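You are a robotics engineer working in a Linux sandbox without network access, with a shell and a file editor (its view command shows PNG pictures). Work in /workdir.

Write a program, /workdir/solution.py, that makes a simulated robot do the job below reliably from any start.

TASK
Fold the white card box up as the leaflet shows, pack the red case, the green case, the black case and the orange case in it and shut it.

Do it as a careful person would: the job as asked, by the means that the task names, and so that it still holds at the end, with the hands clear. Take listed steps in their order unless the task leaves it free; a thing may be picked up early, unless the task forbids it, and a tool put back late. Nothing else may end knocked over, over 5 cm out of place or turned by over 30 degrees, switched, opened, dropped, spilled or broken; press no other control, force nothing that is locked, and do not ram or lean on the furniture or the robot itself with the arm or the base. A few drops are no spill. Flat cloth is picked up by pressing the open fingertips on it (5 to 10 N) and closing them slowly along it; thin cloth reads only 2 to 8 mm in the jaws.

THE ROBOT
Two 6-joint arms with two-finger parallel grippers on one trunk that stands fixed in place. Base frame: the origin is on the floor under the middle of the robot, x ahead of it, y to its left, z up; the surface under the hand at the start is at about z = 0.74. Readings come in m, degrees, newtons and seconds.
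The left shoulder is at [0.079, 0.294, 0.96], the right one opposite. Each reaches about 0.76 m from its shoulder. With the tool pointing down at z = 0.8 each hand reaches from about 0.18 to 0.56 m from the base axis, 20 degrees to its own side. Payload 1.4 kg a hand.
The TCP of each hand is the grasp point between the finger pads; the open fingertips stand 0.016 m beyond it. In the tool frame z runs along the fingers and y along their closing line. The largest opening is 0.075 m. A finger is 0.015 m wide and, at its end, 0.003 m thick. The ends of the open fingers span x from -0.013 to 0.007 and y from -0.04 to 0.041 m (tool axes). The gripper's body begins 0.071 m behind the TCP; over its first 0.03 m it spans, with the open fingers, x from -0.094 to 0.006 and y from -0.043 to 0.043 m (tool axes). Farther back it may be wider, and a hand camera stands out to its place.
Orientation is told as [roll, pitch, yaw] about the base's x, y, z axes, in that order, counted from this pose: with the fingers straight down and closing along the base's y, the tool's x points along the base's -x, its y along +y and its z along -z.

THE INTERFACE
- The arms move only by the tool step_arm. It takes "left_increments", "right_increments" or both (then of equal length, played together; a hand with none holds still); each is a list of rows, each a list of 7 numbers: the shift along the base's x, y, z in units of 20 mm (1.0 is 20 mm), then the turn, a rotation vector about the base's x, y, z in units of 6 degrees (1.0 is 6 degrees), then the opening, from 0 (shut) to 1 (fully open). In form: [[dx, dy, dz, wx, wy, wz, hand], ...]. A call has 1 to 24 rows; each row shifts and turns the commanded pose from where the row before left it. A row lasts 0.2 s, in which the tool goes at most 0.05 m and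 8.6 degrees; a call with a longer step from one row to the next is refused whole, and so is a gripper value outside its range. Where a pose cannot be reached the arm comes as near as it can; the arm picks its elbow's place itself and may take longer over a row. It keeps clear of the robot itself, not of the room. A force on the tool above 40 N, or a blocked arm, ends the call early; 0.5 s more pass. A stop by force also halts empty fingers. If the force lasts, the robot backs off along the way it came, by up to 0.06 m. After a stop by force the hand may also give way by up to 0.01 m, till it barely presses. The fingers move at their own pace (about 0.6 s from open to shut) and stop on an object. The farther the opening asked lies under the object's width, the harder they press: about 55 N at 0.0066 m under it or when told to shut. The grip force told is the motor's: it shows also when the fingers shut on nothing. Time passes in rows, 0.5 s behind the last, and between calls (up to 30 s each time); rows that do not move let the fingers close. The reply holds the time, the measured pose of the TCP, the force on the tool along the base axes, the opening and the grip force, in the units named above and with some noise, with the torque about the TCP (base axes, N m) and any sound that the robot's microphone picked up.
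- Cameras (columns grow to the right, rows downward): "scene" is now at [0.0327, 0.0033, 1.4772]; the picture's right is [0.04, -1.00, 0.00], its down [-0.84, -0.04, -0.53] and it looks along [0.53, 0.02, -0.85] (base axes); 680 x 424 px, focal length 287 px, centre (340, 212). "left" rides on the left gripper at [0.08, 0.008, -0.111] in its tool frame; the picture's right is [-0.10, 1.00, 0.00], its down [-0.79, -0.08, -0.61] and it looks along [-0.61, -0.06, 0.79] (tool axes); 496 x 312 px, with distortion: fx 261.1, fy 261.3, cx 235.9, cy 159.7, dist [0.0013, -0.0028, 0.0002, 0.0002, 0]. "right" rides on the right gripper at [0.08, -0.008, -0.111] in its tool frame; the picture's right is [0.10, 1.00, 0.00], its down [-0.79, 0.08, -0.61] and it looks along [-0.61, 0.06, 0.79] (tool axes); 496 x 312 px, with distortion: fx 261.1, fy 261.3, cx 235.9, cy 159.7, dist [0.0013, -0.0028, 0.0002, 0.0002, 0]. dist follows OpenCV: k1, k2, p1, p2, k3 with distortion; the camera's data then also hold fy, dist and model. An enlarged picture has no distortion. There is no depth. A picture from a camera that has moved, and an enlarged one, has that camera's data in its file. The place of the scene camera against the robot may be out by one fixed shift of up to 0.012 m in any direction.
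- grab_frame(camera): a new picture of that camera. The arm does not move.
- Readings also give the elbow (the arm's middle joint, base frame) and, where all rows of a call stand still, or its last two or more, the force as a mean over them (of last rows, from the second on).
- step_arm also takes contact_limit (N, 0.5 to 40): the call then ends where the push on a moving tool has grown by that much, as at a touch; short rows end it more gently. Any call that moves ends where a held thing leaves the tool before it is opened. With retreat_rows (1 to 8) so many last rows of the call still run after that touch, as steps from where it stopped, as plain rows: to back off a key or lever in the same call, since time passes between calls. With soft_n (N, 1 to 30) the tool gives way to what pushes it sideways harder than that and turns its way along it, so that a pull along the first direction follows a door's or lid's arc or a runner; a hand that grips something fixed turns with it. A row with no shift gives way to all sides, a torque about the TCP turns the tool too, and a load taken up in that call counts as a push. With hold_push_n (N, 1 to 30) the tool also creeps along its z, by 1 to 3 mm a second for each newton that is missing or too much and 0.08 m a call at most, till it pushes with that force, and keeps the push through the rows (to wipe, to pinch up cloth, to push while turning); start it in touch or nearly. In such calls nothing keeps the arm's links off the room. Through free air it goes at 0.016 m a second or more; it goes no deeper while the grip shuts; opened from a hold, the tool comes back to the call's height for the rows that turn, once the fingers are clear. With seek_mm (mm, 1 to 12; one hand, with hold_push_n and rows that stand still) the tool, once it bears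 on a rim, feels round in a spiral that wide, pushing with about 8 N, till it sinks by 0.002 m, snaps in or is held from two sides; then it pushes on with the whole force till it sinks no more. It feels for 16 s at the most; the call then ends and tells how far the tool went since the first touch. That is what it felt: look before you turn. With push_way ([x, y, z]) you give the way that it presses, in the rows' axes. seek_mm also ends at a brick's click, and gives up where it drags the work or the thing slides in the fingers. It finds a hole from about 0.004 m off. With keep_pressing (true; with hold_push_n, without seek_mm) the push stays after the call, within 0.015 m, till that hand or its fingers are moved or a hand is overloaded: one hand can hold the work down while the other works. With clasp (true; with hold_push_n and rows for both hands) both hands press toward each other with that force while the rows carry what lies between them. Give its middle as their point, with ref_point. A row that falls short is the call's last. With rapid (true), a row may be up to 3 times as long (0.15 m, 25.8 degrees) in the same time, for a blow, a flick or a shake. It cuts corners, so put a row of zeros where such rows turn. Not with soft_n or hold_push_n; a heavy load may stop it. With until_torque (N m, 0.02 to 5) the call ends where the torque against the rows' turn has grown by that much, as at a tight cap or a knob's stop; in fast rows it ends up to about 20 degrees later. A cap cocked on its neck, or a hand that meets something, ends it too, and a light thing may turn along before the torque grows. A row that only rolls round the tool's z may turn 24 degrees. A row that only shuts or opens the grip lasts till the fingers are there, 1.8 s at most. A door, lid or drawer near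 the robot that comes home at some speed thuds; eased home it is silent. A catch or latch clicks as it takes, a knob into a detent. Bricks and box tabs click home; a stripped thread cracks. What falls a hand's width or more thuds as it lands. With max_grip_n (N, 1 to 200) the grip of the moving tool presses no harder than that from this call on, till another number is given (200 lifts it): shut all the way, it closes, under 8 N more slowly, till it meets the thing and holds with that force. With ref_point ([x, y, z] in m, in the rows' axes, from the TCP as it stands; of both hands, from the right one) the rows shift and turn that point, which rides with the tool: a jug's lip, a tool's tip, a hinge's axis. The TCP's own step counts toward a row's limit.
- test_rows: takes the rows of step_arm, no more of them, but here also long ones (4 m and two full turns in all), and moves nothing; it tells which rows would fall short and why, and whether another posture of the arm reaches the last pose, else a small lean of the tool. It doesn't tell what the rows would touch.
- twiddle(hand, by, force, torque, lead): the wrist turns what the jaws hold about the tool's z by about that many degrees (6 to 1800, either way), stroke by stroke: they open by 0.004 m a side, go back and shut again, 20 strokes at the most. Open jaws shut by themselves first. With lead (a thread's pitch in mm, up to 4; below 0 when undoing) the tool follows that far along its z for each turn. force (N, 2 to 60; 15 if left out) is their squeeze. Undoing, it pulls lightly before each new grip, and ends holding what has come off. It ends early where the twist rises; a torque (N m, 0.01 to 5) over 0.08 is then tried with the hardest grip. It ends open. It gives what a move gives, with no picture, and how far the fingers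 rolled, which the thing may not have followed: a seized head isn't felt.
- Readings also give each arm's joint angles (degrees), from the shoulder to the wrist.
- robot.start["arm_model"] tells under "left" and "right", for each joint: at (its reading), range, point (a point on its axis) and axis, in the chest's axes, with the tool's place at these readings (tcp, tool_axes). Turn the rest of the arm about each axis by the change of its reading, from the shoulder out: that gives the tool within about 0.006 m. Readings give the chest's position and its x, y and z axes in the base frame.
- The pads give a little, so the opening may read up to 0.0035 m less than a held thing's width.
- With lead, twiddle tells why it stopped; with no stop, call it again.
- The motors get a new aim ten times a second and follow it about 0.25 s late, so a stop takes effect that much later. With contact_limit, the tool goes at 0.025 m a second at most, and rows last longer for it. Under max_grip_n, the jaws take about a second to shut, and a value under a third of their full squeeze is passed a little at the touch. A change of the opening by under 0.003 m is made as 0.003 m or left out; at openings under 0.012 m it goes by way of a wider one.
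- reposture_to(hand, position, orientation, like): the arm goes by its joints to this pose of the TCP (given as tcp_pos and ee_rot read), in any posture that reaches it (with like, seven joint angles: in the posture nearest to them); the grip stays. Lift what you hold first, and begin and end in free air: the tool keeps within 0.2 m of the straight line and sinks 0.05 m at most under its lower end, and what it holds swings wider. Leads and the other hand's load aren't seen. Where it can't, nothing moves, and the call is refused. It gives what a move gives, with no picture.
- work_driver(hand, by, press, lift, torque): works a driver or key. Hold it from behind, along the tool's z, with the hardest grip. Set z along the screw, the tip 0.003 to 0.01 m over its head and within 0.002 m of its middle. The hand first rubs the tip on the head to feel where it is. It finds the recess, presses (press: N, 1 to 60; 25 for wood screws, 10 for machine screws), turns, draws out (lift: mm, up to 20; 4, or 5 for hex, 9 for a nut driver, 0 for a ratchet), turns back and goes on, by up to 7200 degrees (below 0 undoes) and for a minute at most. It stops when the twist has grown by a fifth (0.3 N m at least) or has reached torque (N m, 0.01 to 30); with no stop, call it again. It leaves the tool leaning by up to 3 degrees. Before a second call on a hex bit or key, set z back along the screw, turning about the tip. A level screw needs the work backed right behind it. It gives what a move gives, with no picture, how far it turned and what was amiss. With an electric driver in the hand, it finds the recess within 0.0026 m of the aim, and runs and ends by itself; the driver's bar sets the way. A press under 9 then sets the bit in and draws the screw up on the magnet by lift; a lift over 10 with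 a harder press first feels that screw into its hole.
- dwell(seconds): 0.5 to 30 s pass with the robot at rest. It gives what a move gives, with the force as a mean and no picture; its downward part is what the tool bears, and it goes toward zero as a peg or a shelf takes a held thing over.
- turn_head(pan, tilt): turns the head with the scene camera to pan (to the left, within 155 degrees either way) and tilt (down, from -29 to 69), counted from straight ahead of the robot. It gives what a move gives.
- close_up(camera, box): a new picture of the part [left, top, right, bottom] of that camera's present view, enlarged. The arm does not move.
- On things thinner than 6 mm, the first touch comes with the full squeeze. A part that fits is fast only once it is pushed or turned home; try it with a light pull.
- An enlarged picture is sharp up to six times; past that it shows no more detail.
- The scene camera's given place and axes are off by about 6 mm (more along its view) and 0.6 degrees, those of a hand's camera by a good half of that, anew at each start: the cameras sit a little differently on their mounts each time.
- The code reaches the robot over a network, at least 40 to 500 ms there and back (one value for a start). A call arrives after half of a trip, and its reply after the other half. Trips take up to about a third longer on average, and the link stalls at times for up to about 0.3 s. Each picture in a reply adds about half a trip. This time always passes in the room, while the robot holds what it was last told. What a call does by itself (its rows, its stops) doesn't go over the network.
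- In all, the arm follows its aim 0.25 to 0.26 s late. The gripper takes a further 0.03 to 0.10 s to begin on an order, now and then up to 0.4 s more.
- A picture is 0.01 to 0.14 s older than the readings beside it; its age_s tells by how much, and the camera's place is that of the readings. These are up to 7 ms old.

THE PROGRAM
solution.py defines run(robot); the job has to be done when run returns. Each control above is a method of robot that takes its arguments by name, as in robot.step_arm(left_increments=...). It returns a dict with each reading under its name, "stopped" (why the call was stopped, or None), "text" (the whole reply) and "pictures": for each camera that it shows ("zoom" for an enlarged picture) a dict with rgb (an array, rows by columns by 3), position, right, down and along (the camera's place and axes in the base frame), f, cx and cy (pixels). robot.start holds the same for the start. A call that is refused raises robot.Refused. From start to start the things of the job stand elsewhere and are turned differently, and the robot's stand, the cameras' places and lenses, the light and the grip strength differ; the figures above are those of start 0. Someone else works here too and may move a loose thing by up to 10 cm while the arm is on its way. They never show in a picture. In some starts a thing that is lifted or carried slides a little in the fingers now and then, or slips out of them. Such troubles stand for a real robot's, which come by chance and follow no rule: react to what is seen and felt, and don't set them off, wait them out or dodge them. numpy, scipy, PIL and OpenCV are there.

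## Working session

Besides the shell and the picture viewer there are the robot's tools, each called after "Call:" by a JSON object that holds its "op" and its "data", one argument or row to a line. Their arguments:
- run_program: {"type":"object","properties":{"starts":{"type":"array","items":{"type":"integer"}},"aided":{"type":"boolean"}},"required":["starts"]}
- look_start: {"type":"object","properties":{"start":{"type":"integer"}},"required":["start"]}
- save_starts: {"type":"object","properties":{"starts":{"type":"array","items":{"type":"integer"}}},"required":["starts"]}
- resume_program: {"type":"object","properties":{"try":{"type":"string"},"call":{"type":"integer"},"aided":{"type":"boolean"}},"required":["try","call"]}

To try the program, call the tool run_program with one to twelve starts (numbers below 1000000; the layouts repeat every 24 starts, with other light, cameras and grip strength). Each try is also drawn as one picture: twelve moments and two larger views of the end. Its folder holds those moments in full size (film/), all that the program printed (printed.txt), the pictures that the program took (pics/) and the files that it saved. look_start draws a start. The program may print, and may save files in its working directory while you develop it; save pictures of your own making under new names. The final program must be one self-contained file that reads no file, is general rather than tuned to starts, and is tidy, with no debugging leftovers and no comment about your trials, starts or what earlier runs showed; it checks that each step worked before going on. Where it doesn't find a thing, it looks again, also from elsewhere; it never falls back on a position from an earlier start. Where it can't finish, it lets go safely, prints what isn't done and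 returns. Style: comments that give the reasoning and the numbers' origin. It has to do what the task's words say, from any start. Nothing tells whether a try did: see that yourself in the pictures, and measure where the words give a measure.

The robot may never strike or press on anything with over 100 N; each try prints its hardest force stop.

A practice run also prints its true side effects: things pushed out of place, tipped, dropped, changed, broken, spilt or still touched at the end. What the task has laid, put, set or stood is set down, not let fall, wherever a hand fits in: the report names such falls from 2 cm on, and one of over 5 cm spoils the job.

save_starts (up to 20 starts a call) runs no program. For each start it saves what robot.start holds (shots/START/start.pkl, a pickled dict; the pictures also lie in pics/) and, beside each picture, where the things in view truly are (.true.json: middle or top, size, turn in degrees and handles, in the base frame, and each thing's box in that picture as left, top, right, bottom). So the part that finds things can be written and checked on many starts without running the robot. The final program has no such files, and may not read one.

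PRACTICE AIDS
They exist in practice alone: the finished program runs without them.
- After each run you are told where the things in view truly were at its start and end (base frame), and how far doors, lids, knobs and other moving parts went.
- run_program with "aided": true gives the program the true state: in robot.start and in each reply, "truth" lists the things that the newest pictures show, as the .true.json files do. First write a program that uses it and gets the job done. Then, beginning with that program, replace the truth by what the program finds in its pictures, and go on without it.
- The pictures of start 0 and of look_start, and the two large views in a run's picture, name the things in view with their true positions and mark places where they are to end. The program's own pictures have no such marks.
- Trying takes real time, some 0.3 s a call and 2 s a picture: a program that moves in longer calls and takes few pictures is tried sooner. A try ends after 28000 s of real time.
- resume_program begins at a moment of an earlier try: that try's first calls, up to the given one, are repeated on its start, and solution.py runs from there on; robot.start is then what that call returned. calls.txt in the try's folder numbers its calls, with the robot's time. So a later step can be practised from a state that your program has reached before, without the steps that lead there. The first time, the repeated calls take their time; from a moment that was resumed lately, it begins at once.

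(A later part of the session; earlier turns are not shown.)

View /workdir/pics/m149_packed.png

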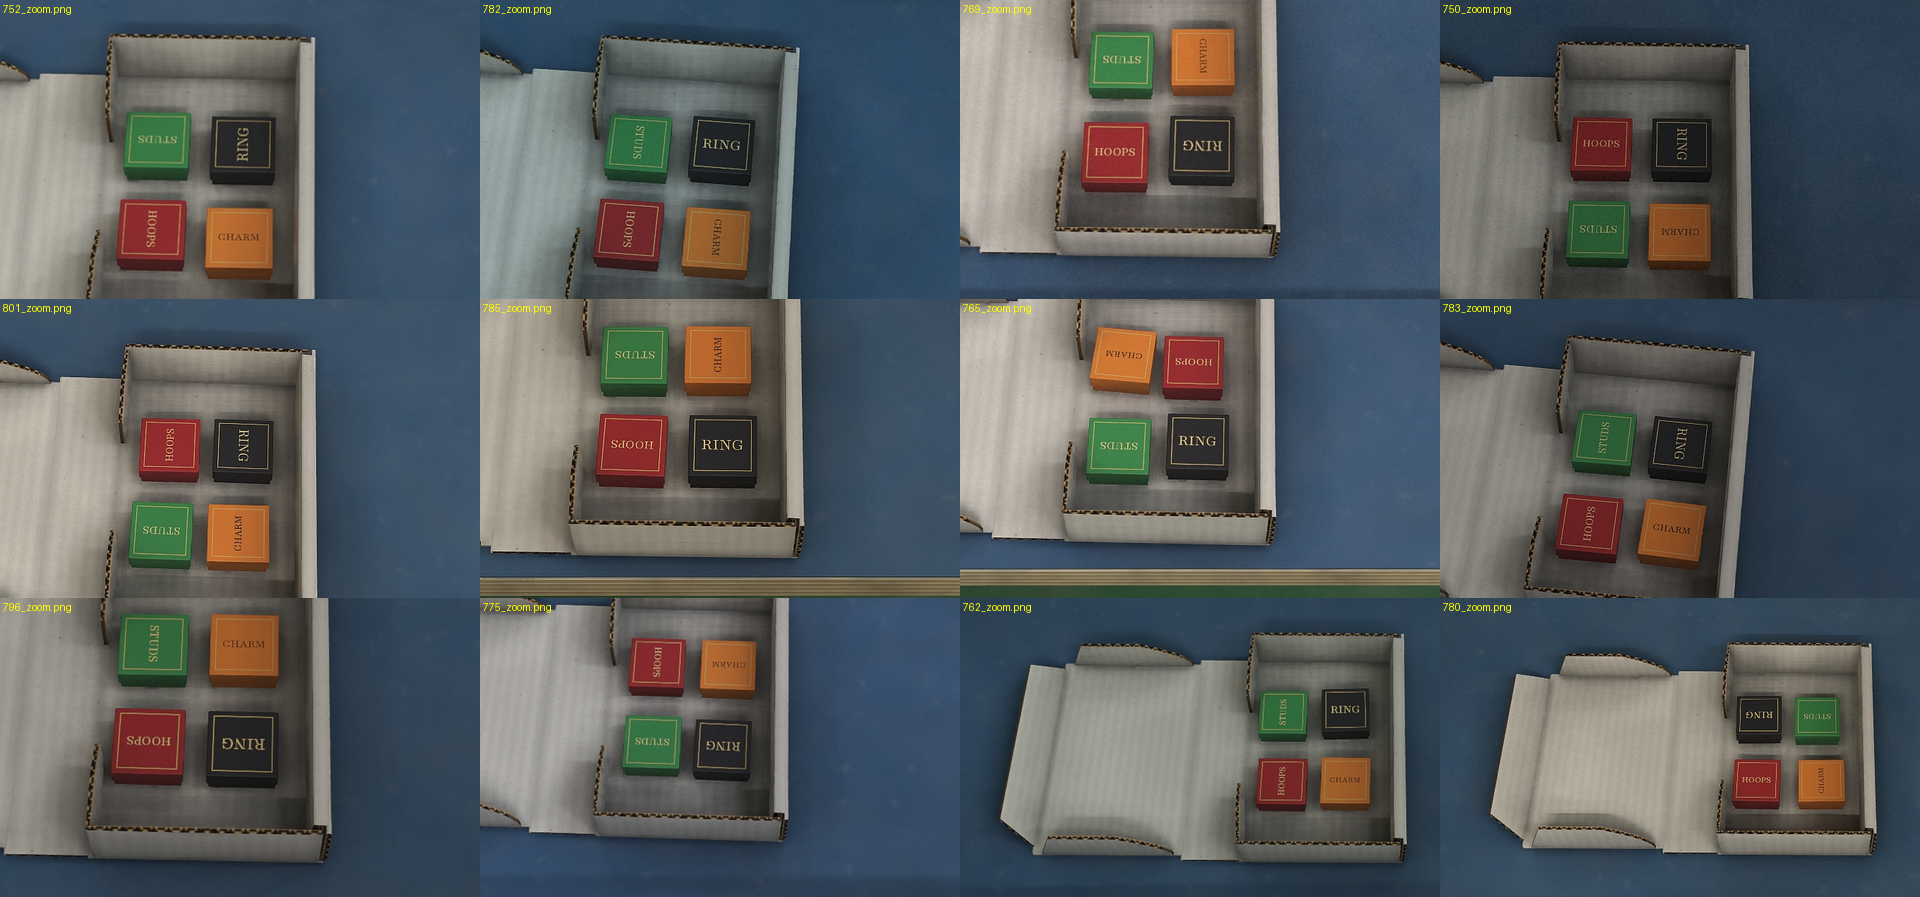

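Call:
{"op": "run_program", "data": {
  "starts": [1024,1025,1026,1027,1028,1029,1030,1031,1032,1033,1034,1035]
}}

```text
start 1024: the program ran to its end; ended at 1446 s after 794 calls; force stops 0; side effects: none; picture: runs/150_start1024/film.png
truly, at the start (base frame, m): white card box middle [0.389, 0.11, 0.741], turned 110.0 degrees; red case middle [0.367, 0.404, 0.749], turned -110.0 degrees; white card box inside top [0.387, 0.11, 0.743], turned 110.0 degrees; green case middle [0.282, 0.306, 0.749], turned 27.0 degrees; black case middle [0.59, -0.021, 0.749], turned -29.0 degrees; orange case middle [0.568, -0.151, 0.749], turned -79.0 degrees; pressure plate middle [0.325, -0.4, 0.744], turned -90.0 degrees; white card box right side middle [0.352, 0.212, 0.741], turned to 0.0 degrees (shut 90.0, open 0.0); white card box right front ear middle [0.432, 0.241, 0.741], turned to -0.0 degrees (shut 90.0, open 0.0); stout brass core middle [0.34, -0.29, 0.751], turned -90.0 degrees; white card box right back ear middle [0.274, 0.183, 0.741], turned to 0.0 degrees (shut 90.0, open 0.0); thumb nut middle [0.34, -0.515, 0.747], turned -90.0 degrees; mould clamp middle [0.46, -0.4, 0.776], turned -90.0 degrees; slim brass core middle [0.34, -0.23, 0.751], turned -90.0 degrees; white card box front wall middle [0.467, 0.139, 0.741], turned to -0.0 degrees (shut 90.0, open 0.0); thumb nut middle [0.34, -0.58, 0.747], turned -90.0 degrees
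truly, at the end (base frame, m): white card box middle [0.379, 0.019, 0.741], turned -1.0 degrees; red case middle [0.351, 0.05, 0.752], turned 178.0 degrees; white card box inside top [0.379, 0.021, 0.743], turned -1.0 degrees; green case middle [0.411, 0.046, 0.752], turned -1.0 degrees; black case middle [0.35, 0.002, 0.752], turned 178.0 degrees; orange case middle [0.41, 0.002, 0.752], turned -92.0 degrees; pressure plate middle [0.325, -0.4, 0.744], turned -90.0 degrees; stout brass core middle [0.34, -0.29, 0.751], turned -90.0 degrees; thumb nut middle [0.34, -0.515, 0.747], turned -90.0 degrees; slim brass core middle [0.34, -0.23, 0.751], turned -90.0 degrees; mould clamp middle [0.46, -0.4, 0.776], turned -90.0 degrees; thumb nut middle [0.34, -0.58, 0.747], turned -90.0 degrees; yellow mould half middle [0.43, -0.26, 0.748], turned -90.0 degrees; pink mould half middle [0.43, -0.545, 0.748], turned -90.0 degrees; brass sprue bush middle [0.52, -0.26, 0.762], turned -90.0 degrees; bush block middle [0.52, -0.26, 0.75], turned -90.0 degrees
truly, parts that move: white card box right side turns from 90 (shut) to 0 (open) degrees: 0 at the start, 0 to 134.4 on the way, 89.8 at the end; white card box right front ear turns from 90 (shut) to 0 (open) degrees: -0 at the start, -0.5 to 152.5 on the way, 89.5 at the end; white card box right back ear turns from 90 (shut) to 0 (open) degrees: 0 at the start, -0.5 to 172 on the way, 89.3 at the end; white card box front wall turns from 90 (shut) to 0 (open) degrees: -0 at the start, -0 to 90.6 on the way, 89.3 at the end; white card box back wall turns from 90 (shut) to 0 (open) degrees: -0 at the start, -1 to 90.6 on the way, 87.3 at the end; white card box lid turns from 90 (shut) to 0 (open) degrees: -0 at the start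, -0 to 96 on the way, 96 at the end; white card box right lid wing turns from 90 (shut) to 0 (open) degrees: 0 at the start, 0 to 172 on the way, 92.3 at the end; white card box left back ear turns from 90 (shut) to 0 (open) degrees: 0 at the start, -0.2 to 172 on the way, 89.4 at the end
The box is folded, packed and shut.

start 1025: the program ran to its end; ended at 1221 s after 723 calls; force stops 0; side effects: none; picture: runs/150_start1025/film.png
truly, at the start (base frame, m): white card box middle [0.457, 0.076, 0.741], turned -58.0 degrees; red case middle [0.27, 0.185, 0.749], turned -99.0 degrees; white card box inside top [0.458, 0.077, 0.743], turned -58.0 degrees; green case middle [0.485, 0.337, 0.749], turned 163.0 degrees; black case middle [0.487, -0.145, 0.749], turned -7.0 degrees; orange case middle [0.387, -0.192, 0.749], turned 51.0 degrees; pressure plate middle [0.325, -0.45, 0.744], turned -90.0 degrees; stout brass core middle [0.34, -0.34, 0.751], turned -90.0 degrees; white card box left front ear middle [0.327, 0.121, 0.741], turned to -0.0 degrees (shut 90.0, open 0.0); thumb nut middle [0.34, -0.565, 0.747], turned -90.0 degrees; slim brass core middle [0.34, -0.28, 0.751], turned -90.0 degrees; white card box left side middle [0.399, 0.167, 0.741], turned to 0.0 degrees (shut 90.0, open 0.0); mould clamp middle [0.46, -0.45, 0.776], turned -90.0 degrees; yellow mould half middle [0.43, -0.31, 0.748], turned -90.0 degrees; thumb nut middle [0.34, -0.63, 0.747], turned -90.0 degrees; pink mould half middle [0.43, -0.595, 0.748], turned -90.0 degrees
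truly, at the end (base frame, m): white card box middle [0.382, 0.018, 0.741], turned -3.0 degrees; red case middle [0.356, 0.049, 0.752], turned -93.0 degrees; white card box inside top [0.382, 0.02, 0.743], turned -3.0 degrees; green case middle [0.413, 0.047, 0.752], turned 177.0 degrees; stout brass core middle [0.34, -0.34, 0.751], turned -90.0 degrees; pressure plate middle [0.325, -0.45, 0.744], turned -90.0 degrees; slim brass core middle [0.34, -0.28, 0.751], turned -90.0 degrees; yellow mould half middle [0.43, -0.31, 0.748], turned -90.0 degrees; thumb nut middle [0.34, -0.565, 0.747], turned -90.0 degrees; mould clamp middle [0.46, -0.45, 0.776], turned -90.0 degrees; thumb nut middle [0.34, -0.63, 0.747], turned -90.0 degrees; brass sprue bush middle [0.52, -0.31, 0.762], turned -90.0 degrees; pink mould half middle [0.43, -0.595, 0.748], turned -90.0 degrees; bush block middle [0.52, -0.31, 0.75], turned -90.0 degrees; white card box left back ear middle [0.322, 0.079, 0.763], turned to 89.3 degrees (shut 90.0, open 0.0); white card box back wall middle [0.385, 0.08, 0.763], turned to 87.3 degrees (shut 90.0, open 0.0)
truly, parts that move: white card box left front ear turns from 90 (shut) to 0 (open) degrees: -0 at the start, -0.6 to 147.8 on the way, 89.5 at the end; white card box left side turns from 90 (shut) to 0 (open) degrees: 0 at the start, 0 to 134.4 on the way, 89.6 at the end; white card box front wall turns from 90 (shut) to 0 (open) degrees: -0 at the start, -0 to 90.9 on the way, 89.3 at the end; white card box left back ear turns from 90 (shut) to 0 (open) degrees: 0 at the start, -0.5 to 172 on the way, 89.3 at the end; white card box back wall turns from 90 (shut) to 0 (open) degrees: -0 at the start, -1.1 to 90.6 on the way, 87.3 at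 the end; white card box wall top turns from 90 (shut) to 0 (open) degrees: -0 at the start, -0 to 97.7 on the way, 92.8 at the end; white card box inner wall turns from 90 (shut) to 0 (open) degrees: 0 at the start, 0 to 110.2 on the way, 86.3 at the end; white card box right side turns from 90 (shut) to 0 (open) degrees: 0 at the start, 0 to 134.4 on the way, 89.7 at the end
The box is folded, packed and shut.

start 1026: the program ran to its end; ended at 1396 s after 775 calls; force stops 0; side effects: none; picture: runs/150_start1026/film.png
truly, at the start (base frame, m): white card box middle [0.374, -0.08, 0.741], turned -108.0 degrees; red case middle [0.336, 0.202, 0.749], turned -96.0 degrees; white card box inside top [0.376, -0.08, 0.743], turned -108.0 degrees; green case middle [0.36, 0.122, 0.749], turned 2.0 degrees; black case middle [0.23, -0.299, 0.749], turned 26.0 degrees; orange case middle [0.306, -0.266, 0.749], turned 144.0 degrees; white card box left front ear middle [0.325, 0.049, 0.741], turned to -0.0 degrees (shut 90.0, open 0.0); white card box inner wall middle [0.248, -0.04, 0.741], turned to 0.0 degrees (shut 90.0, open 0.0); white card box wall top middle [0.271, -0.047, 0.741], turned to -0.0 degrees (shut 90.0, open 0.0); white card box front wall middle [0.295, -0.055, 0.741], turned to -0.0 degrees (shut 90.0, open 0.0); white card box right side middle [0.342, -0.183, 0.741], turned to 0.0 degrees (shut 90.0, open 0.0); white card box right back ear middle [0.42, -0.208, 0.741], turned to 0.0 degrees (shut 90.0, open 0.0); white card box left side middle [0.407, 0.023, 0.741], turned to 0.0 degrees (shut 90.0, open 0.0); white card box right front ear middle [0.26, -0.157, 0.741], turned to -0.0 degrees (shut 90.0,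 open 0.0); white card box back wall middle [0.454, -0.105, 0.741], turned to -0.0 degrees (shut 90.0, open 0.0); white card box right lid wing middle [0.501, -0.223, 0.741], turned to 0.0 degrees (shut 90.0, open 0.0)
truly, at the end (base frame, m): white card box middle [0.364, 0.022, 0.741], turned -1.0 degrees; red case middle [0.337, 0.051, 0.752], turned -171.0 degrees; white card box inside top [0.364, 0.024, 0.743], turned -1.0 degrees; green case middle [0.396, 0.049, 0.752], turned -1.0 degrees; slim brass core middle [0.29, -0.43, 0.751], turned -90.0 degrees; stout brass core middle [0.29, -0.49, 0.751], turned -90.0 degrees; yellow mould half middle [0.38, -0.46, 0.748], turned -90.0 degrees; brass sprue bush middle [0.47, -0.46, 0.762], turned -90.0 degrees; pressure plate middle [0.275, -0.6, 0.744], turned -90.0 degrees; bush block middle [0.47, -0.46, 0.75], turned -90.0 degrees; mould clamp middle [0.41, -0.6, 0.776], turned -90.0 degrees; white card box left back ear middle [0.302, 0.081, 0.763], turned to 89.3 degrees (shut 90.0, open 0.0); white card box back wall middle [0.364, 0.085, 0.763], turned to 87.3 degrees (shut 90.0, open 0.0); white card box right back ear middle [0.427, 0.08, 0.763], turned to 89.3 degrees (shut 90.0, open 0.0); white card box left lid wing middle [0.283, 0.028, 0.765], turned to 94.1 degrees (shut 90.0, open 0.0); white card box lid middle [0.364, 0.029, 0.781], turned to 96.0 degrees (shut 90.0, open 0.0)
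truly, parts that move: white card box left front ear turns from 90 (shut) to 0 (open) degrees: -0 at the start, -0.5 to 148.8 on the way, 89.5 at the end; white card box inner wall turns from 90 (shut) to 0 (open) degrees: 0 at the start, 0 to 109.7 on the way, 85.5 at the end; white card box wall top turns from 90 (shut) to 0 (open) degrees: -0 at the start, -0 to 97.5 on the way, 93.5 at the end; white card box front wall turns from 90 (shut) to 0 (open) degrees: -0 at the start, -0 to 95.1 on the way, 89.3 at the end; white card box right side turns from 90 (shut) to 0 (open) degrees: 0 at the start, 0 to 132.6 on the way, 89.7 at the end; white card box right back ear turns from 90 (shut) to 0 (open) degrees: 0 at the start, 0 to 172 on the way, 89.3 at the end; white card box left side turns from 90 (shut) to 0 (open) degrees: 0 at the start, 0 to 134.4 on the way, 89.8 at the end; white card box right front ear turns from 90 (shut) to 0 (open) degrees: -0 at the start, -0 to 145.9 on the way, 89.5 at the end
The box is folded, packed and shut.

start 1027: the program ran to its end; ended at 1450 s after 819 calls; force stops 1, the hardest at 40 N; side effects: none; picture: runs/150_start1027/film.png
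truly, at the start (base frame, m): white card box middle [0.342, 0.026, 0.741], turned -105.0 degrees; red case middle [0.613, 0.087, 0.749], turned -145.0 degrees; white card box inside top [0.343, 0.025, 0.743], turned -105.0 degrees; green case middle [0.497, 0.241, 0.749], turned -89.0 degrees; black case middle [0.346, -0.249, 0.749], turned -176.0 degrees; orange case middle [0.452, -0.273, 0.749], turned 42.0 degrees; white card box left front ear middle [0.287, 0.152, 0.741], turned to -0.0 degrees (shut 90.0, open 0.0); white card box left side middle [0.369, 0.13, 0.741], turned to 0.0 degrees (shut 90.0, open 0.0); white card box right back ear middle [0.394, -0.1, 0.741], turned to 0.0 degrees (shut 90.0, open 0.0); white card box front wall middle [0.261, 0.047, 0.741], turned to -0.0 degrees (shut 90.0, open 0.0); white card box right side middle [0.314, -0.079, 0.741], turned to 0.0 degrees (shut 90.0, open 0.0); white card box wall top middle [0.237, 0.053, 0.741], turned to -0.0 degrees (shut 90.0, open 0.0); white card box inner wall middle [0.214, 0.06, 0.741], turned to 0.0 degrees (shut 90.0, open 0.0); white card box right lid wing middle [0.475, -0.111, 0.741], turned to 0.0 degrees (shut 90.0, open 0.0); white card box left back ear middle [0.449, 0.109, 0.741], turned to 0.0 degrees (shut 90.0, open 0.0); slim brass core middle [0.29, -0.33, 0.751], turned -90.0 degrees
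truly, at the end (base frame, m): white card box middle [0.364, 0.017, 0.741], turned -1.0 degrees; red case middle [0.393, 0.047, 0.752], turned 179.0 degrees; white card box inside top [0.364, 0.018, 0.743], turned -1.0 degrees; green case middle [0.333, 0.046, 0.752], turned -90.0 degrees; stout brass core middle [0.29, -0.39, 0.751], turned -90.0 degrees; slim brass core middle [0.29, -0.33, 0.751], turned -90.0 degrees; pressure plate middle [0.275, -0.5, 0.744], turned -90.0 degrees; yellow mould half middle [0.38, -0.36, 0.748], turned -90.0 degrees; mould clamp middle [0.41, -0.5, 0.776], turned -90.0 degrees; brass sprue bush middle [0.47, -0.36, 0.762], turned -90.0 degrees; bush block middle [0.47, -0.36, 0.75], turned -90.0 degrees; thumb nut middle [0.29, -0.615, 0.747], turned -90.0 degrees; pink mould half middle [0.38, -0.645, 0.748], turned -90.0 degrees; thumb nut middle [0.29, -0.68, 0.747], turned -90.0 degrees; white card box left back ear middle [0.302, 0.076, 0.763], turned to 89.3 degrees (shut 90.0, open 0.0); white card box back wall middle [0.364, 0.079, 0.763], turned to 87.3 degrees (shut 90.0, open 0.0)
truly, parts that move: white card box left front ear turns from 90 (shut) to 0 (open) degrees: -0 at the start, -0.6 to 140.6 on the way, 89.5 at the end; white card box left side turns from 90 (shut) to 0 (open) degrees: 0 at the start, 0 to 134.5 on the way, 89.7 at the end; white card box right back ear turns from 90 (shut) to 0 (open) degrees: 0 at the start, -0.2 to 172 on the way, 89.4 at the end; white card box front wall turns from 90 (shut) to 0 (open) degrees: -0 at the start, -0 to 90.9 on the way, 89.3 at the end; white card box right side turns from 90 (shut) to 0 (open) degrees: 0 at the start, 0 to 133.1 on the way, 89.7 at the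 end; white card box wall top turns from 90 (shut) to 0 (open) degrees: -0 at the start, -0 to 97.8 on the way, 93.7 at the end; white card box inner wall turns from 90 (shut) to 0 (open) degrees: 0 at the start, 0 to 109 on the way, 85.4 at the end; white card box right lid wing turns from 90 (shut) to 0 (open) degrees: 0 at the start, 0 to 172 on the way, 94.3 at the end
Trying again: a move was cut short: stopped in row 3 (left hand): the force on the tool passed its limit at 40 N (the readings are from after the stop); the commanded pose is now the measured one
Trying again: the finger slipped off the left wing
Trying again: the finger slipped off the left wing
The box is folded, packed and shut.

start 1028: the program ran to its end; ended at 1488 s after 834 calls; force stops 0; side effects: none; picture: runs/150_start1028/film.png
truly, at the start (base frame, m): white card box middle [0.489, -0.075, 0.741], turned -57.0 degrees; red case middle [0.431, 0.104, 0.749], turned -176.0 degrees; white card box inside top [0.49, -0.074, 0.743], turned -57.0 degrees; green case middle [0.655, 0.164, 0.749], turned -156.0 degrees; black case middle [0.599, -0.304, 0.749], turned -43.0 degrees; orange case middle [0.531, -0.351, 0.749], turned -73.0 degrees; pressure plate middle [0.425, -0.6, 0.744], turned -90.0 degrees; stout brass core middle [0.44, -0.49, 0.751], turned -90.0 degrees; slim brass core middle [0.44, -0.43, 0.751], turned -90.0 degrees; thumb nut middle [0.44, -0.715, 0.747], turned -90.0 degrees; thumb nut middle [0.44, -0.78, 0.747], turned -90.0 degrees; yellow mould half middle [0.53, -0.46, 0.748], turned -90.0 degrees; mould clamp middle [0.56, -0.6, 0.776], turned -90.0 degrees; pink mould half middle [0.53, -0.745, 0.748], turned -90.0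 degrees; brass sprue bush middle [0.62, -0.46, 0.762], turned -90.0 degrees; bush block middle [0.62, -0.46, 0.75], turned -90.0 degrees
truly, at the end (base frame, m): white card box middle [0.421, 0.019, 0.741], turned -1.0 degrees; red case middle [0.391, 0.044, 0.752], turned 180.0 degrees; white card box inside top [0.421, 0.02, 0.743], turned -1.0 degrees; green case middle [0.453, 0.047, 0.752], turned 169.0 degrees; black case middle [0.45, -0.003, 0.752], turned -1.0 degrees; slim brass core middle [0.44, -0.43, 0.751], turned -90.0 degrees; stout brass core middle [0.44, -0.49, 0.751], turned -90.0 degrees; pressure plate middle [0.425, -0.6, 0.744], turned -90.0 degrees; yellow mould half middle [0.53, -0.46, 0.748], turned -90.0 degrees; white card box left back ear middle [0.359, 0.078, 0.763], turned to 89.3 degrees (shut 90.0, open 0.0); white card box back wall middle [0.422, 0.081, 0.763], turned to 87.3 degrees (shut 90.0, open 0.0); white card box left lid wing middle [0.34, 0.025, 0.765], turned to 92.9 degrees (shut 90.0, open 0.0); white card box left side middle [0.334, 0.02, 0.763], turned to 89.8 degrees (shut 90.0, open 0.0); brass sprue bush middle [0.62, -0.46, 0.762], turned -90.0 degrees; white card box right back ear middle [0.484, 0.076, 0.763], turned to 89.3 degrees (shut 90.0, open 0.0); white card box lid middle [0.421, 0.026, 0.781], turned to 96.0 degrees (shut 90.0, open 0.0)
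truly, parts that move: white card box inner wall turns from 90 (shut) to 0 (open) degrees: 0 at the start, 0 to 108.9 on the way, 85.6 at the end; white card box right front ear turns from 90 (shut) to 0 (open) degrees: -0 at the start, -0 to 141.9 on the way, 89.5 at the end; white card box wall top turns from 90 (shut) to 0 (open) degrees: -0 at the start, -0 to 94.8 on the way, 93.5 at the end; white card box front wall turns from 90 (shut) to 0 (open) degrees: -0 at the start, -0 to 90.9 on the way, 89.3 at the end; white card box left side turns from 90 (shut) to 0 (open) degrees: 0 at the start, 0 to 132.8 on the way, 89.8 at the end; white card box left front ear turns from 90 (shut) to 0 (open) degrees: -0 at the start, -0.1 to 147.1 on the way, 89.5 at the end; white card box left back ear turns from 90 (shut) to 0 (open) degrees: 0 at the start, 0 to 172 on the way, 89.3 at the end; white card box back wall turns from 90 (shut) to 0 (open) degrees: -0 at the start, -0.5 to 90.6 on the way, 87.3 at the end
The box is folded, packed and shut.

start 1029: the program ran to its end; ended at 1101 s after 723 calls; force stops 0; side effects: none; picture: runs/150_start1029/film.png
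truly, at the start (base frame, m): white card box middle [0.415, -0.115, 0.741], turned -85.0 degrees; red case middle [0.277, 0.073, 0.749], turned -95.0 degrees; white card box inside top [0.417, -0.115, 0.743], turned -85.0 degrees; green case middle [0.509, 0.113, 0.749], turned -14.0 degrees; black case middle [0.323, -0.315, 0.749], turned 107.0 degrees; orange case middle [0.47, -0.316, 0.749], turned -154.0 degrees; white card box left front ear middle [0.32, -0.015, 0.741], turned to -0.0 degrees (shut 90.0, open 0.0); white card box right front ear middle [0.34, -0.23, 0.741], turned to -0.0 degrees (shut 90.0, open 0.0); white card box left side middle [0.405, -0.007, 0.741], turned to 0.0 degrees (shut 90.0, open 0.0); white card box inner wall middle [0.283, -0.127, 0.741], turned to 0.0 degrees (shut 90.0, open 0.0); white card box wall top middle [0.307, -0.125, 0.741], turned to -0.0 degrees (shut 90.0, open 0.0); white card box front wall middle [0.332, -0.123, 0.741], turned to -0.0 degrees (shut 90.0, open 0.0); white card box right side middle [0.425, -0.223, 0.741], turned to 0.0 degrees (shut 90.0, open 0.0); slim brass core middle [0.34, -0.43, 0.751], turned -90.0 degrees; white card box left back ear middle [0.488, 0.0, 0.741], turned to 0.0 degrees (shut 90.0, open 0.0); white card box right back ear middle [0.507, -0.215, 0.741], turned to 0.0 degrees (shut 90.0, open 0.0)
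truly, at the end (base frame, m): white card box middle [0.378, 0.02, 0.741], turned -12.0 degrees; red case middle [0.355, 0.055, 0.752], turned 179.0 degrees; white card box inside top [0.378, 0.022, 0.743], turned -12.0 degrees; green case middle [0.415, 0.042, 0.752], turned -12.0 degrees; slim brass core middle [0.34, -0.43, 0.751], turned -90.0 degrees; stout brass core middle [0.34, -0.49, 0.751], turned -90.0 degrees; yellow mould half middle [0.43, -0.46, 0.748], turned -90.0 degrees; pressure plate middle [0.325, -0.6, 0.744], turned -90.0 degrees; brass sprue bush middle [0.52, -0.46, 0.762], turned -90.0 degrees; bush block middle [0.52, -0.46, 0.75], turned -90.0 degrees; white card box left back ear middle [0.329, 0.09, 0.763], turned to 89.3 degrees (shut 90.0, open 0.0); mould clamp middle [0.46, -0.6, 0.776], turned -90.0 degrees; white card box back wall middle [0.391, 0.082, 0.763], turned to 87.3 degrees (shut 90.0, open 0.0); white card box left lid wing middle [0.299, 0.043, 0.765], turned to 89.7 degrees (shut 90.0, open 0.0); white card box left side middle [0.293, 0.038, 0.763], turned to 89.8 degrees (shut 90.0, open 0.0); thumb nut middle [0.34, -0.715, 0.747], turned -90.0 degrees
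truly, parts that move: white card box left front ear turns from 90 (shut) to 0 (open) degrees: -0 at the start, -0.2 to 146.9 on the way, 89.5 at the end; white card box right front ear turns from 90 (shut) to 0 (open) degrees: -0 at the start, -0 to 140.1 on the way, 89.5 at the end; white card box left side turns from 90 (shut) to 0 (open) degrees: 0 at the start, 0 to 134 on the way, 89.8 at the end; white card box inner wall turns from 90 (shut) to 0 (open) degrees: 0 at the start, 0 to 108.9 on the way, 85 at the end; white card box wall top turns from 90 (shut) to 0 (open) degrees: -0 at the start, -0 to 97.8 on the way, 94 at the end; white card box front wall turns from 90 (shut) to 0 (open) degrees: -0 at the start, -0 to 90.9 on the way, 89.3 at the end; white card box right side turns from 90 (shut) to 0 (open) degrees: 0 at the start, 0 to 130.5 on the way, 89.7 at the end; white card box left back ear turns from 90 (shut) to 0 (open) degrees: 0 at the start, -0.2 to 172 on the way, 89.3 at the end
The box is folded, packed and shut.

start 1030: the program ran to its end; ended at 1255 s after 783 calls; force stops 0; side effects: none; picture: runs/150_start1030/film.png
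truly, at the start (base frame, m): white card box middle [0.407, 0.13, 0.741], turned -96.0 degrees; red case middle [0.44, 0.378, 0.749], turned 170.0 degrees; white card box inside top [0.409, 0.13, 0.743], turned -96.0 degrees; green case middle [0.275, 0.281, 0.749], turned -52.0 degrees; black case middle [0.334, -0.126, 0.749], turned -47.0 degrees; orange case middle [0.652, -0.092, 0.749], turned -27.0 degrees; white card box left front ear middle [0.333, 0.246, 0.741], turned to -0.0 degrees (shut 90.0, open 0.0); white card box left side middle [0.418, 0.237, 0.741], turned to 0.0 degrees (shut 90.0, open 0.0); white card box right front ear middle [0.311, 0.031, 0.741], turned to -0.0 degrees (shut 90.0, open 0.0); white card box right side middle [0.396, 0.022, 0.741], turned to 0.0 degrees (shut 90.0, open 0.0); white card box left back ear middle [0.5, 0.229, 0.741], turned to 0.0 degrees (shut 90.0, open 0.0); white card box front wall middle [0.324, 0.138, 0.741], turned to -0.0 degrees (shut 90.0, open 0.0); white card box wall top middle [0.299, 0.14, 0.741], turned to -0.0 degrees (shut 90.0, open 0.0); white card box inner wall middle [0.275, 0.143, 0.741], turned to 0.0 degrees (shut 90.0, open 0.0); slim brass core middle [0.34, -0.23, 0.751], turned -90.0 degrees; white card box back wall middle [0.49, 0.122, 0.741], turned to -0.0 degrees (shut 90.0, open 0.0)
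truly, at the end (base frame, m): white card box middle [0.379, 0.046, 0.741], turned -1.0 degrees; red case middle [0.405, 0.08, 0.752], turned 176.0 degrees; white card box inside top [0.379, 0.048, 0.743], turned -1.0 degrees; green case middle [0.349, 0.076, 0.752], turned -92.0 degrees; black case middle [0.346, 0.025, 0.752], turned -1.0 degrees; pressure plate middle [0.325, -0.4, 0.744], turned -90.0 degrees; stout brass core middle [0.34, -0.29, 0.751], turned -90.0 degrees; thumb nut middle [0.34, -0.515, 0.747], turned -90.0 degrees; slim brass core middle [0.34, -0.23, 0.751], turned -90.0 degrees; mould clamp middle [0.46, -0.4, 0.776], turned -90.0 degrees; thumb nut middle [0.34, -0.58, 0.747], turned -90.0 degrees; yellow mould half middle [0.43, -0.26, 0.748], turned -90.0 degrees; pink mould half middle [0.43, -0.545, 0.748], turned -90.0 degrees; brass sprue bush middle [0.52, -0.26, 0.762], turned -90.0 degrees; bush block middle [0.52, -0.26, 0.75], turned -90.0 degrees; white card box left back ear middle [0.318, 0.106, 0.763], turned to 89.3 degrees (shut 90.0, open 0.0)
truly, parts that move: white card box left front ear turns from 90 (shut) to 0 (open) degrees: -0 at the start, -0 to 147.7 on the way, 89.5 at the end; white card box left side turns from 90 (shut) to 0 (open) degrees: 0 at the start, 0 to 132.5 on the way, 89.7 at the end; white card box right front ear turns from 90 (shut) to 0 (open) degrees: -0 at the start, -0.2 to 141.2 on the way, 89.6 at the end; white card box right side turns from 90 (shut) to 0 (open) degrees: 0 at the start, 0 to 134.2 on the way, 91.7 at the end; white card box left back ear turns from 90 (shut) to 0 (open) degrees: 0 at the start, 0 to 172 on the way, 89.3 at the end; white card box front wall turns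 from 90 (shut) to 0 (open) degrees: -0 at the start, -0 to 90.6 on the way, 89.3 at the end; white card box wall top turns from 90 (shut) to 0 (open) degrees: -0 at the start, -0 to 97.8 on the way, 94.1 at the end; white card box inner wall turns from 90 (shut) to 0 (open) degrees: 0 at the start, 0 to 108.8 on the way, 85.1 at the end
Trying again: the right hand can't reach [ 0.488 -0.022  0.761]
The box is folded, packed and shut.

start 1031: the program ran to its end; ended at 1264 s after 805 calls; force stops 0; side effects: none; picture: runs/150_start1031/film.png
truly, at the start (base frame, m): white card box middle [0.459, 0.054, 0.741], turned -66.0 degrees; red case middle [0.325, 0.235, 0.749], turned 25.0 degrees; white card box inside top [0.461, 0.055, 0.743], turned -66.0 degrees; green case middle [0.41, 0.276, 0.749], turned 50.0 degrees; black case middle [0.325, -0.134, 0.749], turned -124.0 degrees; orange case middle [0.648, -0.16, 0.749], turned -38.0 degrees; white card box inner wall middle [0.338, 0.0, 0.741], turned to 0.0 degrees (shut 90.0, open 0.0); white card box wall top middle [0.36, 0.01, 0.741], turned to -0.0 degrees (shut 90.0, open 0.0); white card box right front ear middle [0.425, -0.079, 0.741], turned to -0.0 degrees (shut 90.0, open 0.0); white card box front wall middle [0.383, 0.02, 0.741], turned to -0.0 degrees (shut 90.0, open 0.0); white card box left front ear middle [0.337, 0.118, 0.741], turned to -0.0 degrees (shut 90.0, open 0.0); slim brass core middle [0.34, -0.28, 0.751], turned -90.0 degrees; white card box right side middle [0.503, -0.044, 0.741], turned to 0.0 degrees (shut 90.0, open 0.0); white card box left side middle [0.415, 0.153, 0.741], turned to 0.0 degrees (shut 90.0, open 0.0); yellow mould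 half middle [0.43, -0.31, 0.748], turned -90.0 degrees; stout brass core middle [0.34, -0.34, 0.751], turned -90.0 degrees
truly, at the end (base frame, m): white card box middle [0.388, 0.022, 0.741], turned -3.0 degrees; red case middle [0.362, 0.052, 0.752], turned -3.0 degrees; white card box inside top [0.388, 0.023, 0.743], turned -3.0 degrees; green case middle [0.42, 0.048, 0.752], turned -3.0 degrees; orange case middle [0.419, 0.0, 0.752], turned 87.0 degrees; stout brass core middle [0.34, -0.34, 0.751], turned -90.0 degrees; pressure plate middle [0.325, -0.45, 0.744], turned -90.0 degrees; slim brass core middle [0.34, -0.28, 0.751], turned -90.0 degrees; thumb nut middle [0.34, -0.565, 0.747], turned -90.0 degrees; yellow mould half middle [0.43, -0.31, 0.748], turned -90.0 degrees; mould clamp middle [0.46, -0.45, 0.776], turned -90.0 degrees; thumb nut middle [0.34, -0.63, 0.747], turned -90.0 degrees; brass sprue bush middle [0.52, -0.31, 0.762], turned -90.0 degrees; pink mould half middle [0.43, -0.595, 0.748], turned -90.0 degrees; bush block middle [0.52, -0.31, 0.75], turned -90.0 degrees; white card box left back ear middle [0.329, 0.083, 0.763], turned to 89.3 degrees (shut 90.0, open 0.0)
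truly, parts that move: white card box inner wall turns from 90 (shut) to 0 (open) degrees: 0 at the start, 0 to 108.4 on the way, 85.5 at the end; white card box wall top turns from 90 (shut) to 0 (open) degrees: -0 at the start, -0 to 96.7 on the way, 93.7 at the end; white card box right front ear turns from 90 (shut) to 0 (open) degrees: -0 at the start, -0 to 142.3 on the way, 89.5 at the end; white card box front wall turns from 90 (shut) to 0 (open) degrees: -0 at the start, -0 to 92.1 on the way, 89.3 at the end; white card box left front ear turns from 90 (shut) to 0 (open) degrees: -0 at the start, -0 to 143.4 on the way, 89.5 at the end; white card box right side turns from 90 (shut) to 0 (open) degrees: 0 at the start, 0 to 132.7 on the way, 89.7 at the end; white card box left side turns from 90 (shut) to 0 (open) degrees: 0 at the start, 0 to 131.3 on the way, 89.7 at the end; white card box left back ear turns from 90 (shut) to 0 (open) degrees: 0 at the start, 0 to 172 on the way, 89.3 at the end
The box is folded, packed and shut.

start 1032: the program ran to its end; ended at 1264 s after 792 calls; force stops 0; side effects: none; picture: runs/150_start1032/film.png
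truly, at the start (base frame, m): white card box middle [0.471, 0.06, 0.741], turned 78.0 degrees; red case middle [0.391, 0.29, 0.749], turned 112.0 degrees; white card box inside top [0.469, 0.061, 0.743], turned 78.0 degrees; green case middle [0.471, 0.317, 0.749], turned -115.0 degrees; black case middle [0.466, -0.195, 0.749], turned -148.0 degrees; orange case middle [0.369, -0.135, 0.749], turned -36.0 degrees; white card box right lid wing middle [0.33, 0.189, 0.741], turned to 0.0 degrees (shut 90.0, open 0.0); white card box right back ear middle [0.411, 0.183, 0.741], turned to 0.0 degrees (shut 90.0, open 0.0); white card box left back ear middle [0.368, -0.029, 0.741], turned to 0.0 degrees (shut 90.0, open 0.0); white card box left lid wing middle [0.29, -0.002, 0.741], turned to 0.0 degrees (shut 90.0, open 0.0); white card box lid middle [0.313, 0.093, 0.741], turned to -0.0 degrees (shut 90.0, open 0.0); white card box lid flap middle [0.241, 0.108, 0.741], turned to 0.0 degrees (shut 90.0, open 0.0); white card box left side middle [0.449, -0.046, 0.741], turned to 0.0 degrees (shut 90.0, open 0.0); white card box back wall middle [0.389, 0.077, 0.741], turned to -0.0 degrees (shut 90.0, open 0.0); slim brass core middle [0.34, -0.28, 0.751], turned -90.0 degrees; white card box right side middle [0.492, 0.166, 0.741], turned to 0.0 degrees (shut 90.0, open 0.0)
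truly, at the end (base frame, m): white card box middle [0.379, 0.03, 0.741], turned 0.0 degrees; red case middle [0.407, 0.058, 0.752], turned 90.0 degrees; white card box inside top [0.379, 0.032, 0.743], turned 0.0 degrees; green case middle [0.346, 0.058, 0.752], turned 180.0 degrees; stout brass core middle [0.34, -0.34, 0.751], turned -90.0 degrees; pressure plate middle [0.325, -0.45, 0.744], turned -90.0 degrees; slim brass core middle [0.34, -0.28, 0.751], turned -90.0 degrees; thumb nut middle [0.34, -0.565, 0.747], turned -90.0 degrees; yellow mould half middle [0.43, -0.31, 0.748], turned -90.0 degrees; mould clamp middle [0.46, -0.45, 0.776], turned -90.0 degrees; thumb nut middle [0.34, -0.63, 0.747], turned -90.0 degrees; brass sprue bush middle [0.52, -0.31, 0.762], turned -90.0 degrees; pink mould half middle [0.43, -0.595, 0.748], turned -90.0 degrees; bush block middle [0.52, -0.31, 0.75], turned -90.0 degrees; white card box left back ear middle [0.316, 0.088, 0.763], turned to 89.3 degrees (shut 90.0, open 0.0); white card box back wall middle [0.378, 0.093, 0.763], turned to 87.3 degrees (shut 90.0, open 0.0)
truly, parts that move: white card box right lid wing turns from 90 (shut) to 0 (open) degrees: 0 at the start, 0 to 172 on the way, 92.5 at the end; white card box right back ear turns from 90 (shut) to 0 (open) degrees: 0 at the start, -0.4 to 172 on the way, 89.3 at the end; white card box left back ear turns from 90 (shut) to 0 (open) degrees: 0 at the start, 0 to 172 on the way, 89.3 at the end; white card box left lid wing turns from 90 (shut) to 0 (open) degrees: 0 at the start, 0 to 172 on the way, 92.2 at the end; white card box lid turns from 90 (shut) to 0 (open) degrees: -0 at the start, -0.1 to 96 on the way, 96 at the end; white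 card box lid flap turns from 90 (shut) to 0 (open) degrees: 0 at the start, 0 to 100.6 on the way, 83.4 at the end; white card box left side turns from 90 (shut) to 0 (open) degrees: 0 at the start, 0 to 131.9 on the way, 89.7 at the end; white card box back wall turns from 90 (shut) to 0 (open) degrees: -0 at the start, -0.8 to 90.6 on the way, 87.3 at the end
The box is folded, packed and shut.

start 1033: the program ran to its end; ended at 1514 s after 957 calls; force stops 0; side effects: none; picture: runs/150_start1033/film.png
truly, at the start (base frame, m): white card box middle [0.43, 0.041, 0.741], turned -80.0 degrees; red case middle [0.338, 0.214, 0.749], turned 14.0 degrees; white card box inside top [0.432, 0.041, 0.743], turned -80.0 degrees; green case middle [0.409, 0.305, 0.749], turned -96.0 degrees; black case middle [0.335, -0.193, 0.749], turned -61.0 degrees; orange case middle [0.5, -0.164, 0.749], turned 130.0 degrees; white card box right front ear middle [0.366, -0.081, 0.741], turned to -0.0 degrees (shut 90.0, open 0.0); white card box left side middle [0.411, 0.147, 0.741], turned to 0.0 degrees (shut 90.0, open 0.0); white card box inner wall middle [0.3, 0.017, 0.741], turned to 0.0 degrees (shut 90.0, open 0.0); white card box wall top middle [0.324, 0.021, 0.741], turned to -0.0 degrees (shut 90.0, open 0.0); white card box front wall middle [0.348, 0.026, 0.741], turned to -0.0 degrees (shut 90.0, open 0.0); white card box left front ear middle [0.327, 0.132, 0.741], turned to -0.0 degrees (shut 90.0, open 0.0); white card box right side middle [0.45, -0.066, 0.741], turned to 0.0 degrees (shut 90.0, open 0.0); white card box left back ear middle [0.492, 0.162, 0.741], turned to 0.0 degrees (shut 90.0, open 0.0); slim brass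 core middle [0.39, -0.28, 0.751], turned -90.0 degrees; white card box left lid wing middle [0.574, 0.167, 0.741], turned to 0.0 degrees (shut 90.0, open 0.0)
truly, at the end (base frame, m): white card box middle [0.393, -0.036, 0.741], turned 89.0 degrees; red case middle [0.356, -0.067, 0.752], turned 90.0 degrees; white card box inside top [0.392, -0.035, 0.743], turned 89.0 degrees; green case middle [0.359, -0.008, 0.752], turned 0.0 degrees; black case middle [0.405, -0.066, 0.752], turned 87.0 degrees; orange case middle [0.466, -0.007, 0.759], turned -91.0 degrees; pressure plate middle [0.375, -0.45, 0.744], turned -90.0 degrees; stout brass core middle [0.39, -0.34, 0.751], turned -90.0 degrees; slim brass core middle [0.39, -0.28, 0.751], turned -90.0 degrees; thumb nut middle [0.39, -0.565, 0.747], turned -90.0 degrees; yellow mould half middle [0.48, -0.31, 0.748], turned -90.0 degrees; mould clamp middle [0.51, -0.45, 0.776], turned -90.0 degrees; thumb nut middle [0.39, -0.63, 0.747], turned -90.0 degrees; pink mould half middle [0.48, -0.595, 0.748], turned -90.0 degrees; white card box left lid wing middle [0.228, -0.115, 0.757], turned to 92.5 degrees (shut 90.0, open 0.0); white card box left side middle [0.392, -0.123, 0.763], turned to 88.7 degrees (shut 90.0, open 0.0)
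truly, parts that move: white card box right front ear turns from 90 (shut) to 0 (open) degrees: -0 at the start, -0.3 to 136.6 on the way, 89.5 at the end; white card box left side turns from 90 (shut) to 0 (open) degrees: 0 at the start, 0 to 134.1 on the way, 88.7 at the end; white card box inner wall turns from 90 (shut) to 0 (open) degrees: 0 at the start, 0 to 108.6 on the way, 97.2 at the end; white card box wall top turns from 90 (shut) to 0 (open) degrees: -0 at the start, -0 to 96.5 on the way, 81.8 at the end; white card box front wall turns from 90 (shut) to 0 (open) degrees: -0 at the start, -0 to 90.9 on the way, 89.4 at the end; white card box left front ear turns from 90 (shut) to 0 (open) degrees: -0 at the start, -0 to 135.3 on the way, 89.5 at the end; white card box right side turns from 90 (shut) to 0 (open) degrees: 0 at the start, 0 to 134.3 on the way, 88.7 at the end; white card box left back ear turns from 90 (shut) to 0 (open) degrees: 0 at the start, 0 to 172 on the way, 89 at the end
Trying again: a move was cut short: stopped in row 5 (right hand): the held thing left the tool; the commanded pose is now the measured one
Trying again: the orange case has been moved
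Trying again: a move was cut short: stopped in row 12 (right hand): the held thing left the tool; the commanded pose is now the measured one
Trying again: the orange case is not to be seen
Trying again: the orange case is not to be seen
Trying again: the orange case is not to be seen
Trying again: the orange case is not to be seen
Trying again: the orange case is not to be seen
Trying again: the orange case is not to be seen
Trying again: the orange case is not to be seen
Trying again: the orange case is not to be seen
Trying again: the orange case is not to be seen
Trying again: the orange case is not to be seen
Trying again: the orange case is not to be seen
Trying again: the orange case is not to be seen
Giving up: the orange case is not to be seen. Not done: flap, orange, lid.

start 1034: the program ran to its end; ended at 1241 s after 716 calls; force stops 0; side effects: none; picture: runs/150_start1034/film.png
truly, at the start (base frame, m): white card box middle [0.483, -0.074, 0.741], turned 39.0 degrees; red case middle [0.587, 0.096, 0.749], turned -85.0 degrees; white card box inside top [0.482, -0.073, 0.743], turned 39.0 degrees; green case middle [0.735, 0.075, 0.749], turned 168.0 degrees; black case middle [0.44, -0.269, 0.749], turned 146.0 degrees; orange case middle [0.333, -0.302, 0.749], turned -1.0 degrees; white card box left back ear middle [0.347, -0.077, 0.741], turned to 0.0 degrees (shut 90.0, open 0.0); white card box left side middle [0.399, -0.142, 0.741], turned to 0.0 degrees (shut 90.0, open 0.0); white card box left front ear middle [0.453, -0.208, 0.741], turned to -0.0 degrees (shut 90.0, open 0.0); white card box left lid wing middle [0.304, -0.008, 0.741], turned to 0.0 degrees (shut 90.0, open 0.0); slim brass core middle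 [0.39, -0.38, 0.751], turned -90.0 degrees; white card box back wall middle [0.431, -0.009, 0.741], turned to -0.0 degrees (shut 90.0, open 0.0); white card box lid middle [0.382, 0.052, 0.741], turned to -0.0 degrees (shut 90.0, open 0.0); white card box front wall middle [0.535, -0.139, 0.741], turned to -0.0 degrees (shut 90.0, open 0.0); white card box wall top middle [0.551, -0.158, 0.741], turned to -0.0 degrees (shut 90.0, open 0.0); stout brass core middle [0.39, -0.44, 0.751], turned -90.0 degrees
truly, at the end (base frame, m): white card box middle [0.423, 0.025, 0.741], turned 0.0 degrees; red case middle [0.454, 0.052, 0.752], turned 90.0 degrees; white card box inside top [0.423, 0.027, 0.743], turned 0.0 degrees; green case middle [0.453, 0.004, 0.752], turned 90.0 degrees; black case middle [0.391, 0.001, 0.752], turned -180.0 degrees; slim brass core middle [0.39, -0.38, 0.751], turned -90.0 degrees; stout brass core middle [0.39, -0.44, 0.751], turned -90.0 degrees; pressure plate middle [0.375, -0.55, 0.744], turned -90.0 degrees; yellow mould half middle [0.48, -0.41, 0.748], turned -90.0 degrees; mould clamp middle [0.51, -0.55, 0.776], turned -90.0 degrees; brass sprue bush middle [0.57, -0.41, 0.762], turned -90.0 degrees; thumb nut middle [0.39, -0.665, 0.747], turned -90.0 degrees; bush block middle [0.57, -0.41, 0.75], turned -90.0 degrees; white card box left back ear middle [0.36, 0.083, 0.763], turned to 89.4 degrees (shut 90.0, open 0.0); white card box back wall middle [0.422, 0.088, 0.763], turned to 87.3 degrees (shut 90.0, open 0.0); thumb nut middle [0.39, -0.73, 0.747], turned -90.0 degrees
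truly, parts that move: white card box left back ear turns from 90 (shut) to 0 (open) degrees: 0 at the start, -0.1 to 172 on the way, 89.4 at the end; white card box left side turns from 90 (shut) to 0 (open) degrees: 0 at the start, 0 to 134 on the way, 89.5 at the end; white card box left front ear turns from 90 (shut) to 0 (open) degrees: -0 at the start, -0.1 to 149.5 on the way, 89.5 at the end; white card box left lid wing turns from 90 (shut) to 0 (open) degrees: 0 at the start, 0 to 172 on the way, 92.8 at the end; white card box back wall turns from 90 (shut) to 0 (open) degrees: -0 at the start, -1 to 90.6 on the way, 87.3 at the end; white card box lid turns from 90 (shut) to 0 (open) degrees: -0 at the start, -0.1 to 96 on the way, 96 at the end; white card box front wall turns from 90 (shut) to 0 (open) degrees: -0 at the start, -0 to 90.6 on the way, 89.3 at the end; white card box wall top turns from 90 (shut) to 0 (open) degrees: -0 at the start, -0 to 97.6 on the way, 92.1 at the end
The box is folded, packed and shut.

start 1035: the program ran to its end; ended at 1114 s after 753 calls; force stops 0; side effects: none; picture: runs/150_start1035/film.png
truly, at the start (base frame, m): white card box middle [0.461, -0.013, 0.741], turned -110.0 degrees; red case middle [0.374, 0.185, 0.749], turned 82.0 degrees; white card box inside top [0.463, -0.014, 0.743], turned -110.0 degrees; green case middle [0.584, 0.141, 0.749], turned 146.0 degrees; black case middle [0.373, -0.266, 0.749], turned -115.0 degrees; orange case middle [0.32, -0.186, 0.749], turned 106.0 degrees; white card box right side middle [0.424, -0.115, 0.741], turned to 0.0 degrees (shut 90.0, open 0.0); white card box right front ear middle [0.344, -0.086, 0.741], turned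 to -0.0 degrees (shut 90.0, open 0.0); white card box inner wall middle [0.336, 0.032, 0.741], turned to 0.0 degrees (shut 90.0, open 0.0); white card box left front ear middle [0.417, 0.117, 0.741], turned to -0.0 degrees (shut 90.0, open 0.0); white card box wall top middle [0.359, 0.024, 0.741], turned to -0.0 degrees (shut 90.0, open 0.0); white card box front wall middle [0.383, 0.015, 0.741], turned to -0.0 degrees (shut 90.0, open 0.0); white card box right back ear middle [0.502, -0.143, 0.741], turned to 0.0 degrees (shut 90.0, open 0.0); white card box left side middle [0.498, 0.089, 0.741], turned to 0.0 degrees (shut 90.0, open 0.0); slim brass core middle [0.34, -0.38, 0.751], turned -90.0 degrees; white card box back wall middle [0.539, -0.041, 0.741], turned to -0.0 degrees (shut 90.0, open 0.0)
truly, at the end (base frame, m): white card box middle [0.376, 0.012, 0.741], turned -2.0 degrees; red case middle [0.408, 0.038, 0.752], turned 88.0 degrees; white card box inside top [0.376, 0.014, 0.743], turned -2.0 degrees; green case middle [0.347, 0.043, 0.752], turned 88.0 degrees; slim brass core middle [0.34, -0.38, 0.751], turned -90.0 degrees; stout brass core middle [0.34, -0.44, 0.751], turned -90.0 degrees; yellow mould half middle [0.43, -0.41, 0.748], turned -90.0 degrees; pressure plate middle [0.325, -0.55, 0.744], turned -90.0 degrees; brass sprue bush middle [0.52, -0.41, 0.762], turned -90.0 degrees; mould clamp middle [0.46, -0.55, 0.776], turned -90.0 degrees; bush block middle [0.52, -0.41, 0.75], turned -90.0 degrees; thumb nut middle [0.34, -0.665, 0.747], turned -90.0 degrees; white card box left back ear middle [0.316, 0.073, 0.763], turned to 89.4 degrees (shut 90.0, open 0.0); white card box back wall middle [0.379, 0.075, 0.763],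 turned to 87.3 degrees (shut 90.0, open 0.0); pink mould half middle [0.43, -0.695, 0.748], turned -90.0 degrees; white card box wall top middle [0.373, -0.046, 0.784], turned to 93.9 degrees (shut 90.0, open 0.0)
truly, parts that move: white card box right side turns from 90 (shut) to 0 (open) degrees: 0 at the start, 0 to 131.5 on the way, 89.6 at the end; white card box right front ear turns from 90 (shut) to 0 (open) degrees: -0 at the start, -0 to 142 on the way, 89.5 at the end; white card box inner wall turns from 90 (shut) to 0 (open) degrees: 0 at the start, 0 to 108.8 on the way, 85.1 at the end; white card box left front ear turns from 90 (shut) to 0 (open) degrees: -0 at the start, -0.6 to 145.1 on the way, 89.5 at the end; white card box wall top turns from 90 (shut) to 0 (open) degrees: -0 at the start, -0 to 97.8 on the way, 93.9 at the end; white card box front wall turns from 90 (shut) to 0 (open) degrees: -0 at the start, -0 to 90.6 on the way, 89.3 at the end; white card box right back ear turns from 90 (shut) to 0 (open) degrees: 0 at the start, 0 to 172 on the way, 89.4 at the end; white card box left side turns from 90 (shut) to 0 (open) degrees: 0 at the start, 0 to 134.4 on the way, 89.6 at the end
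Trying again: the finger slipped off the left side
Trying again: the red case has been moved
The box is folded, packed and shut.
```

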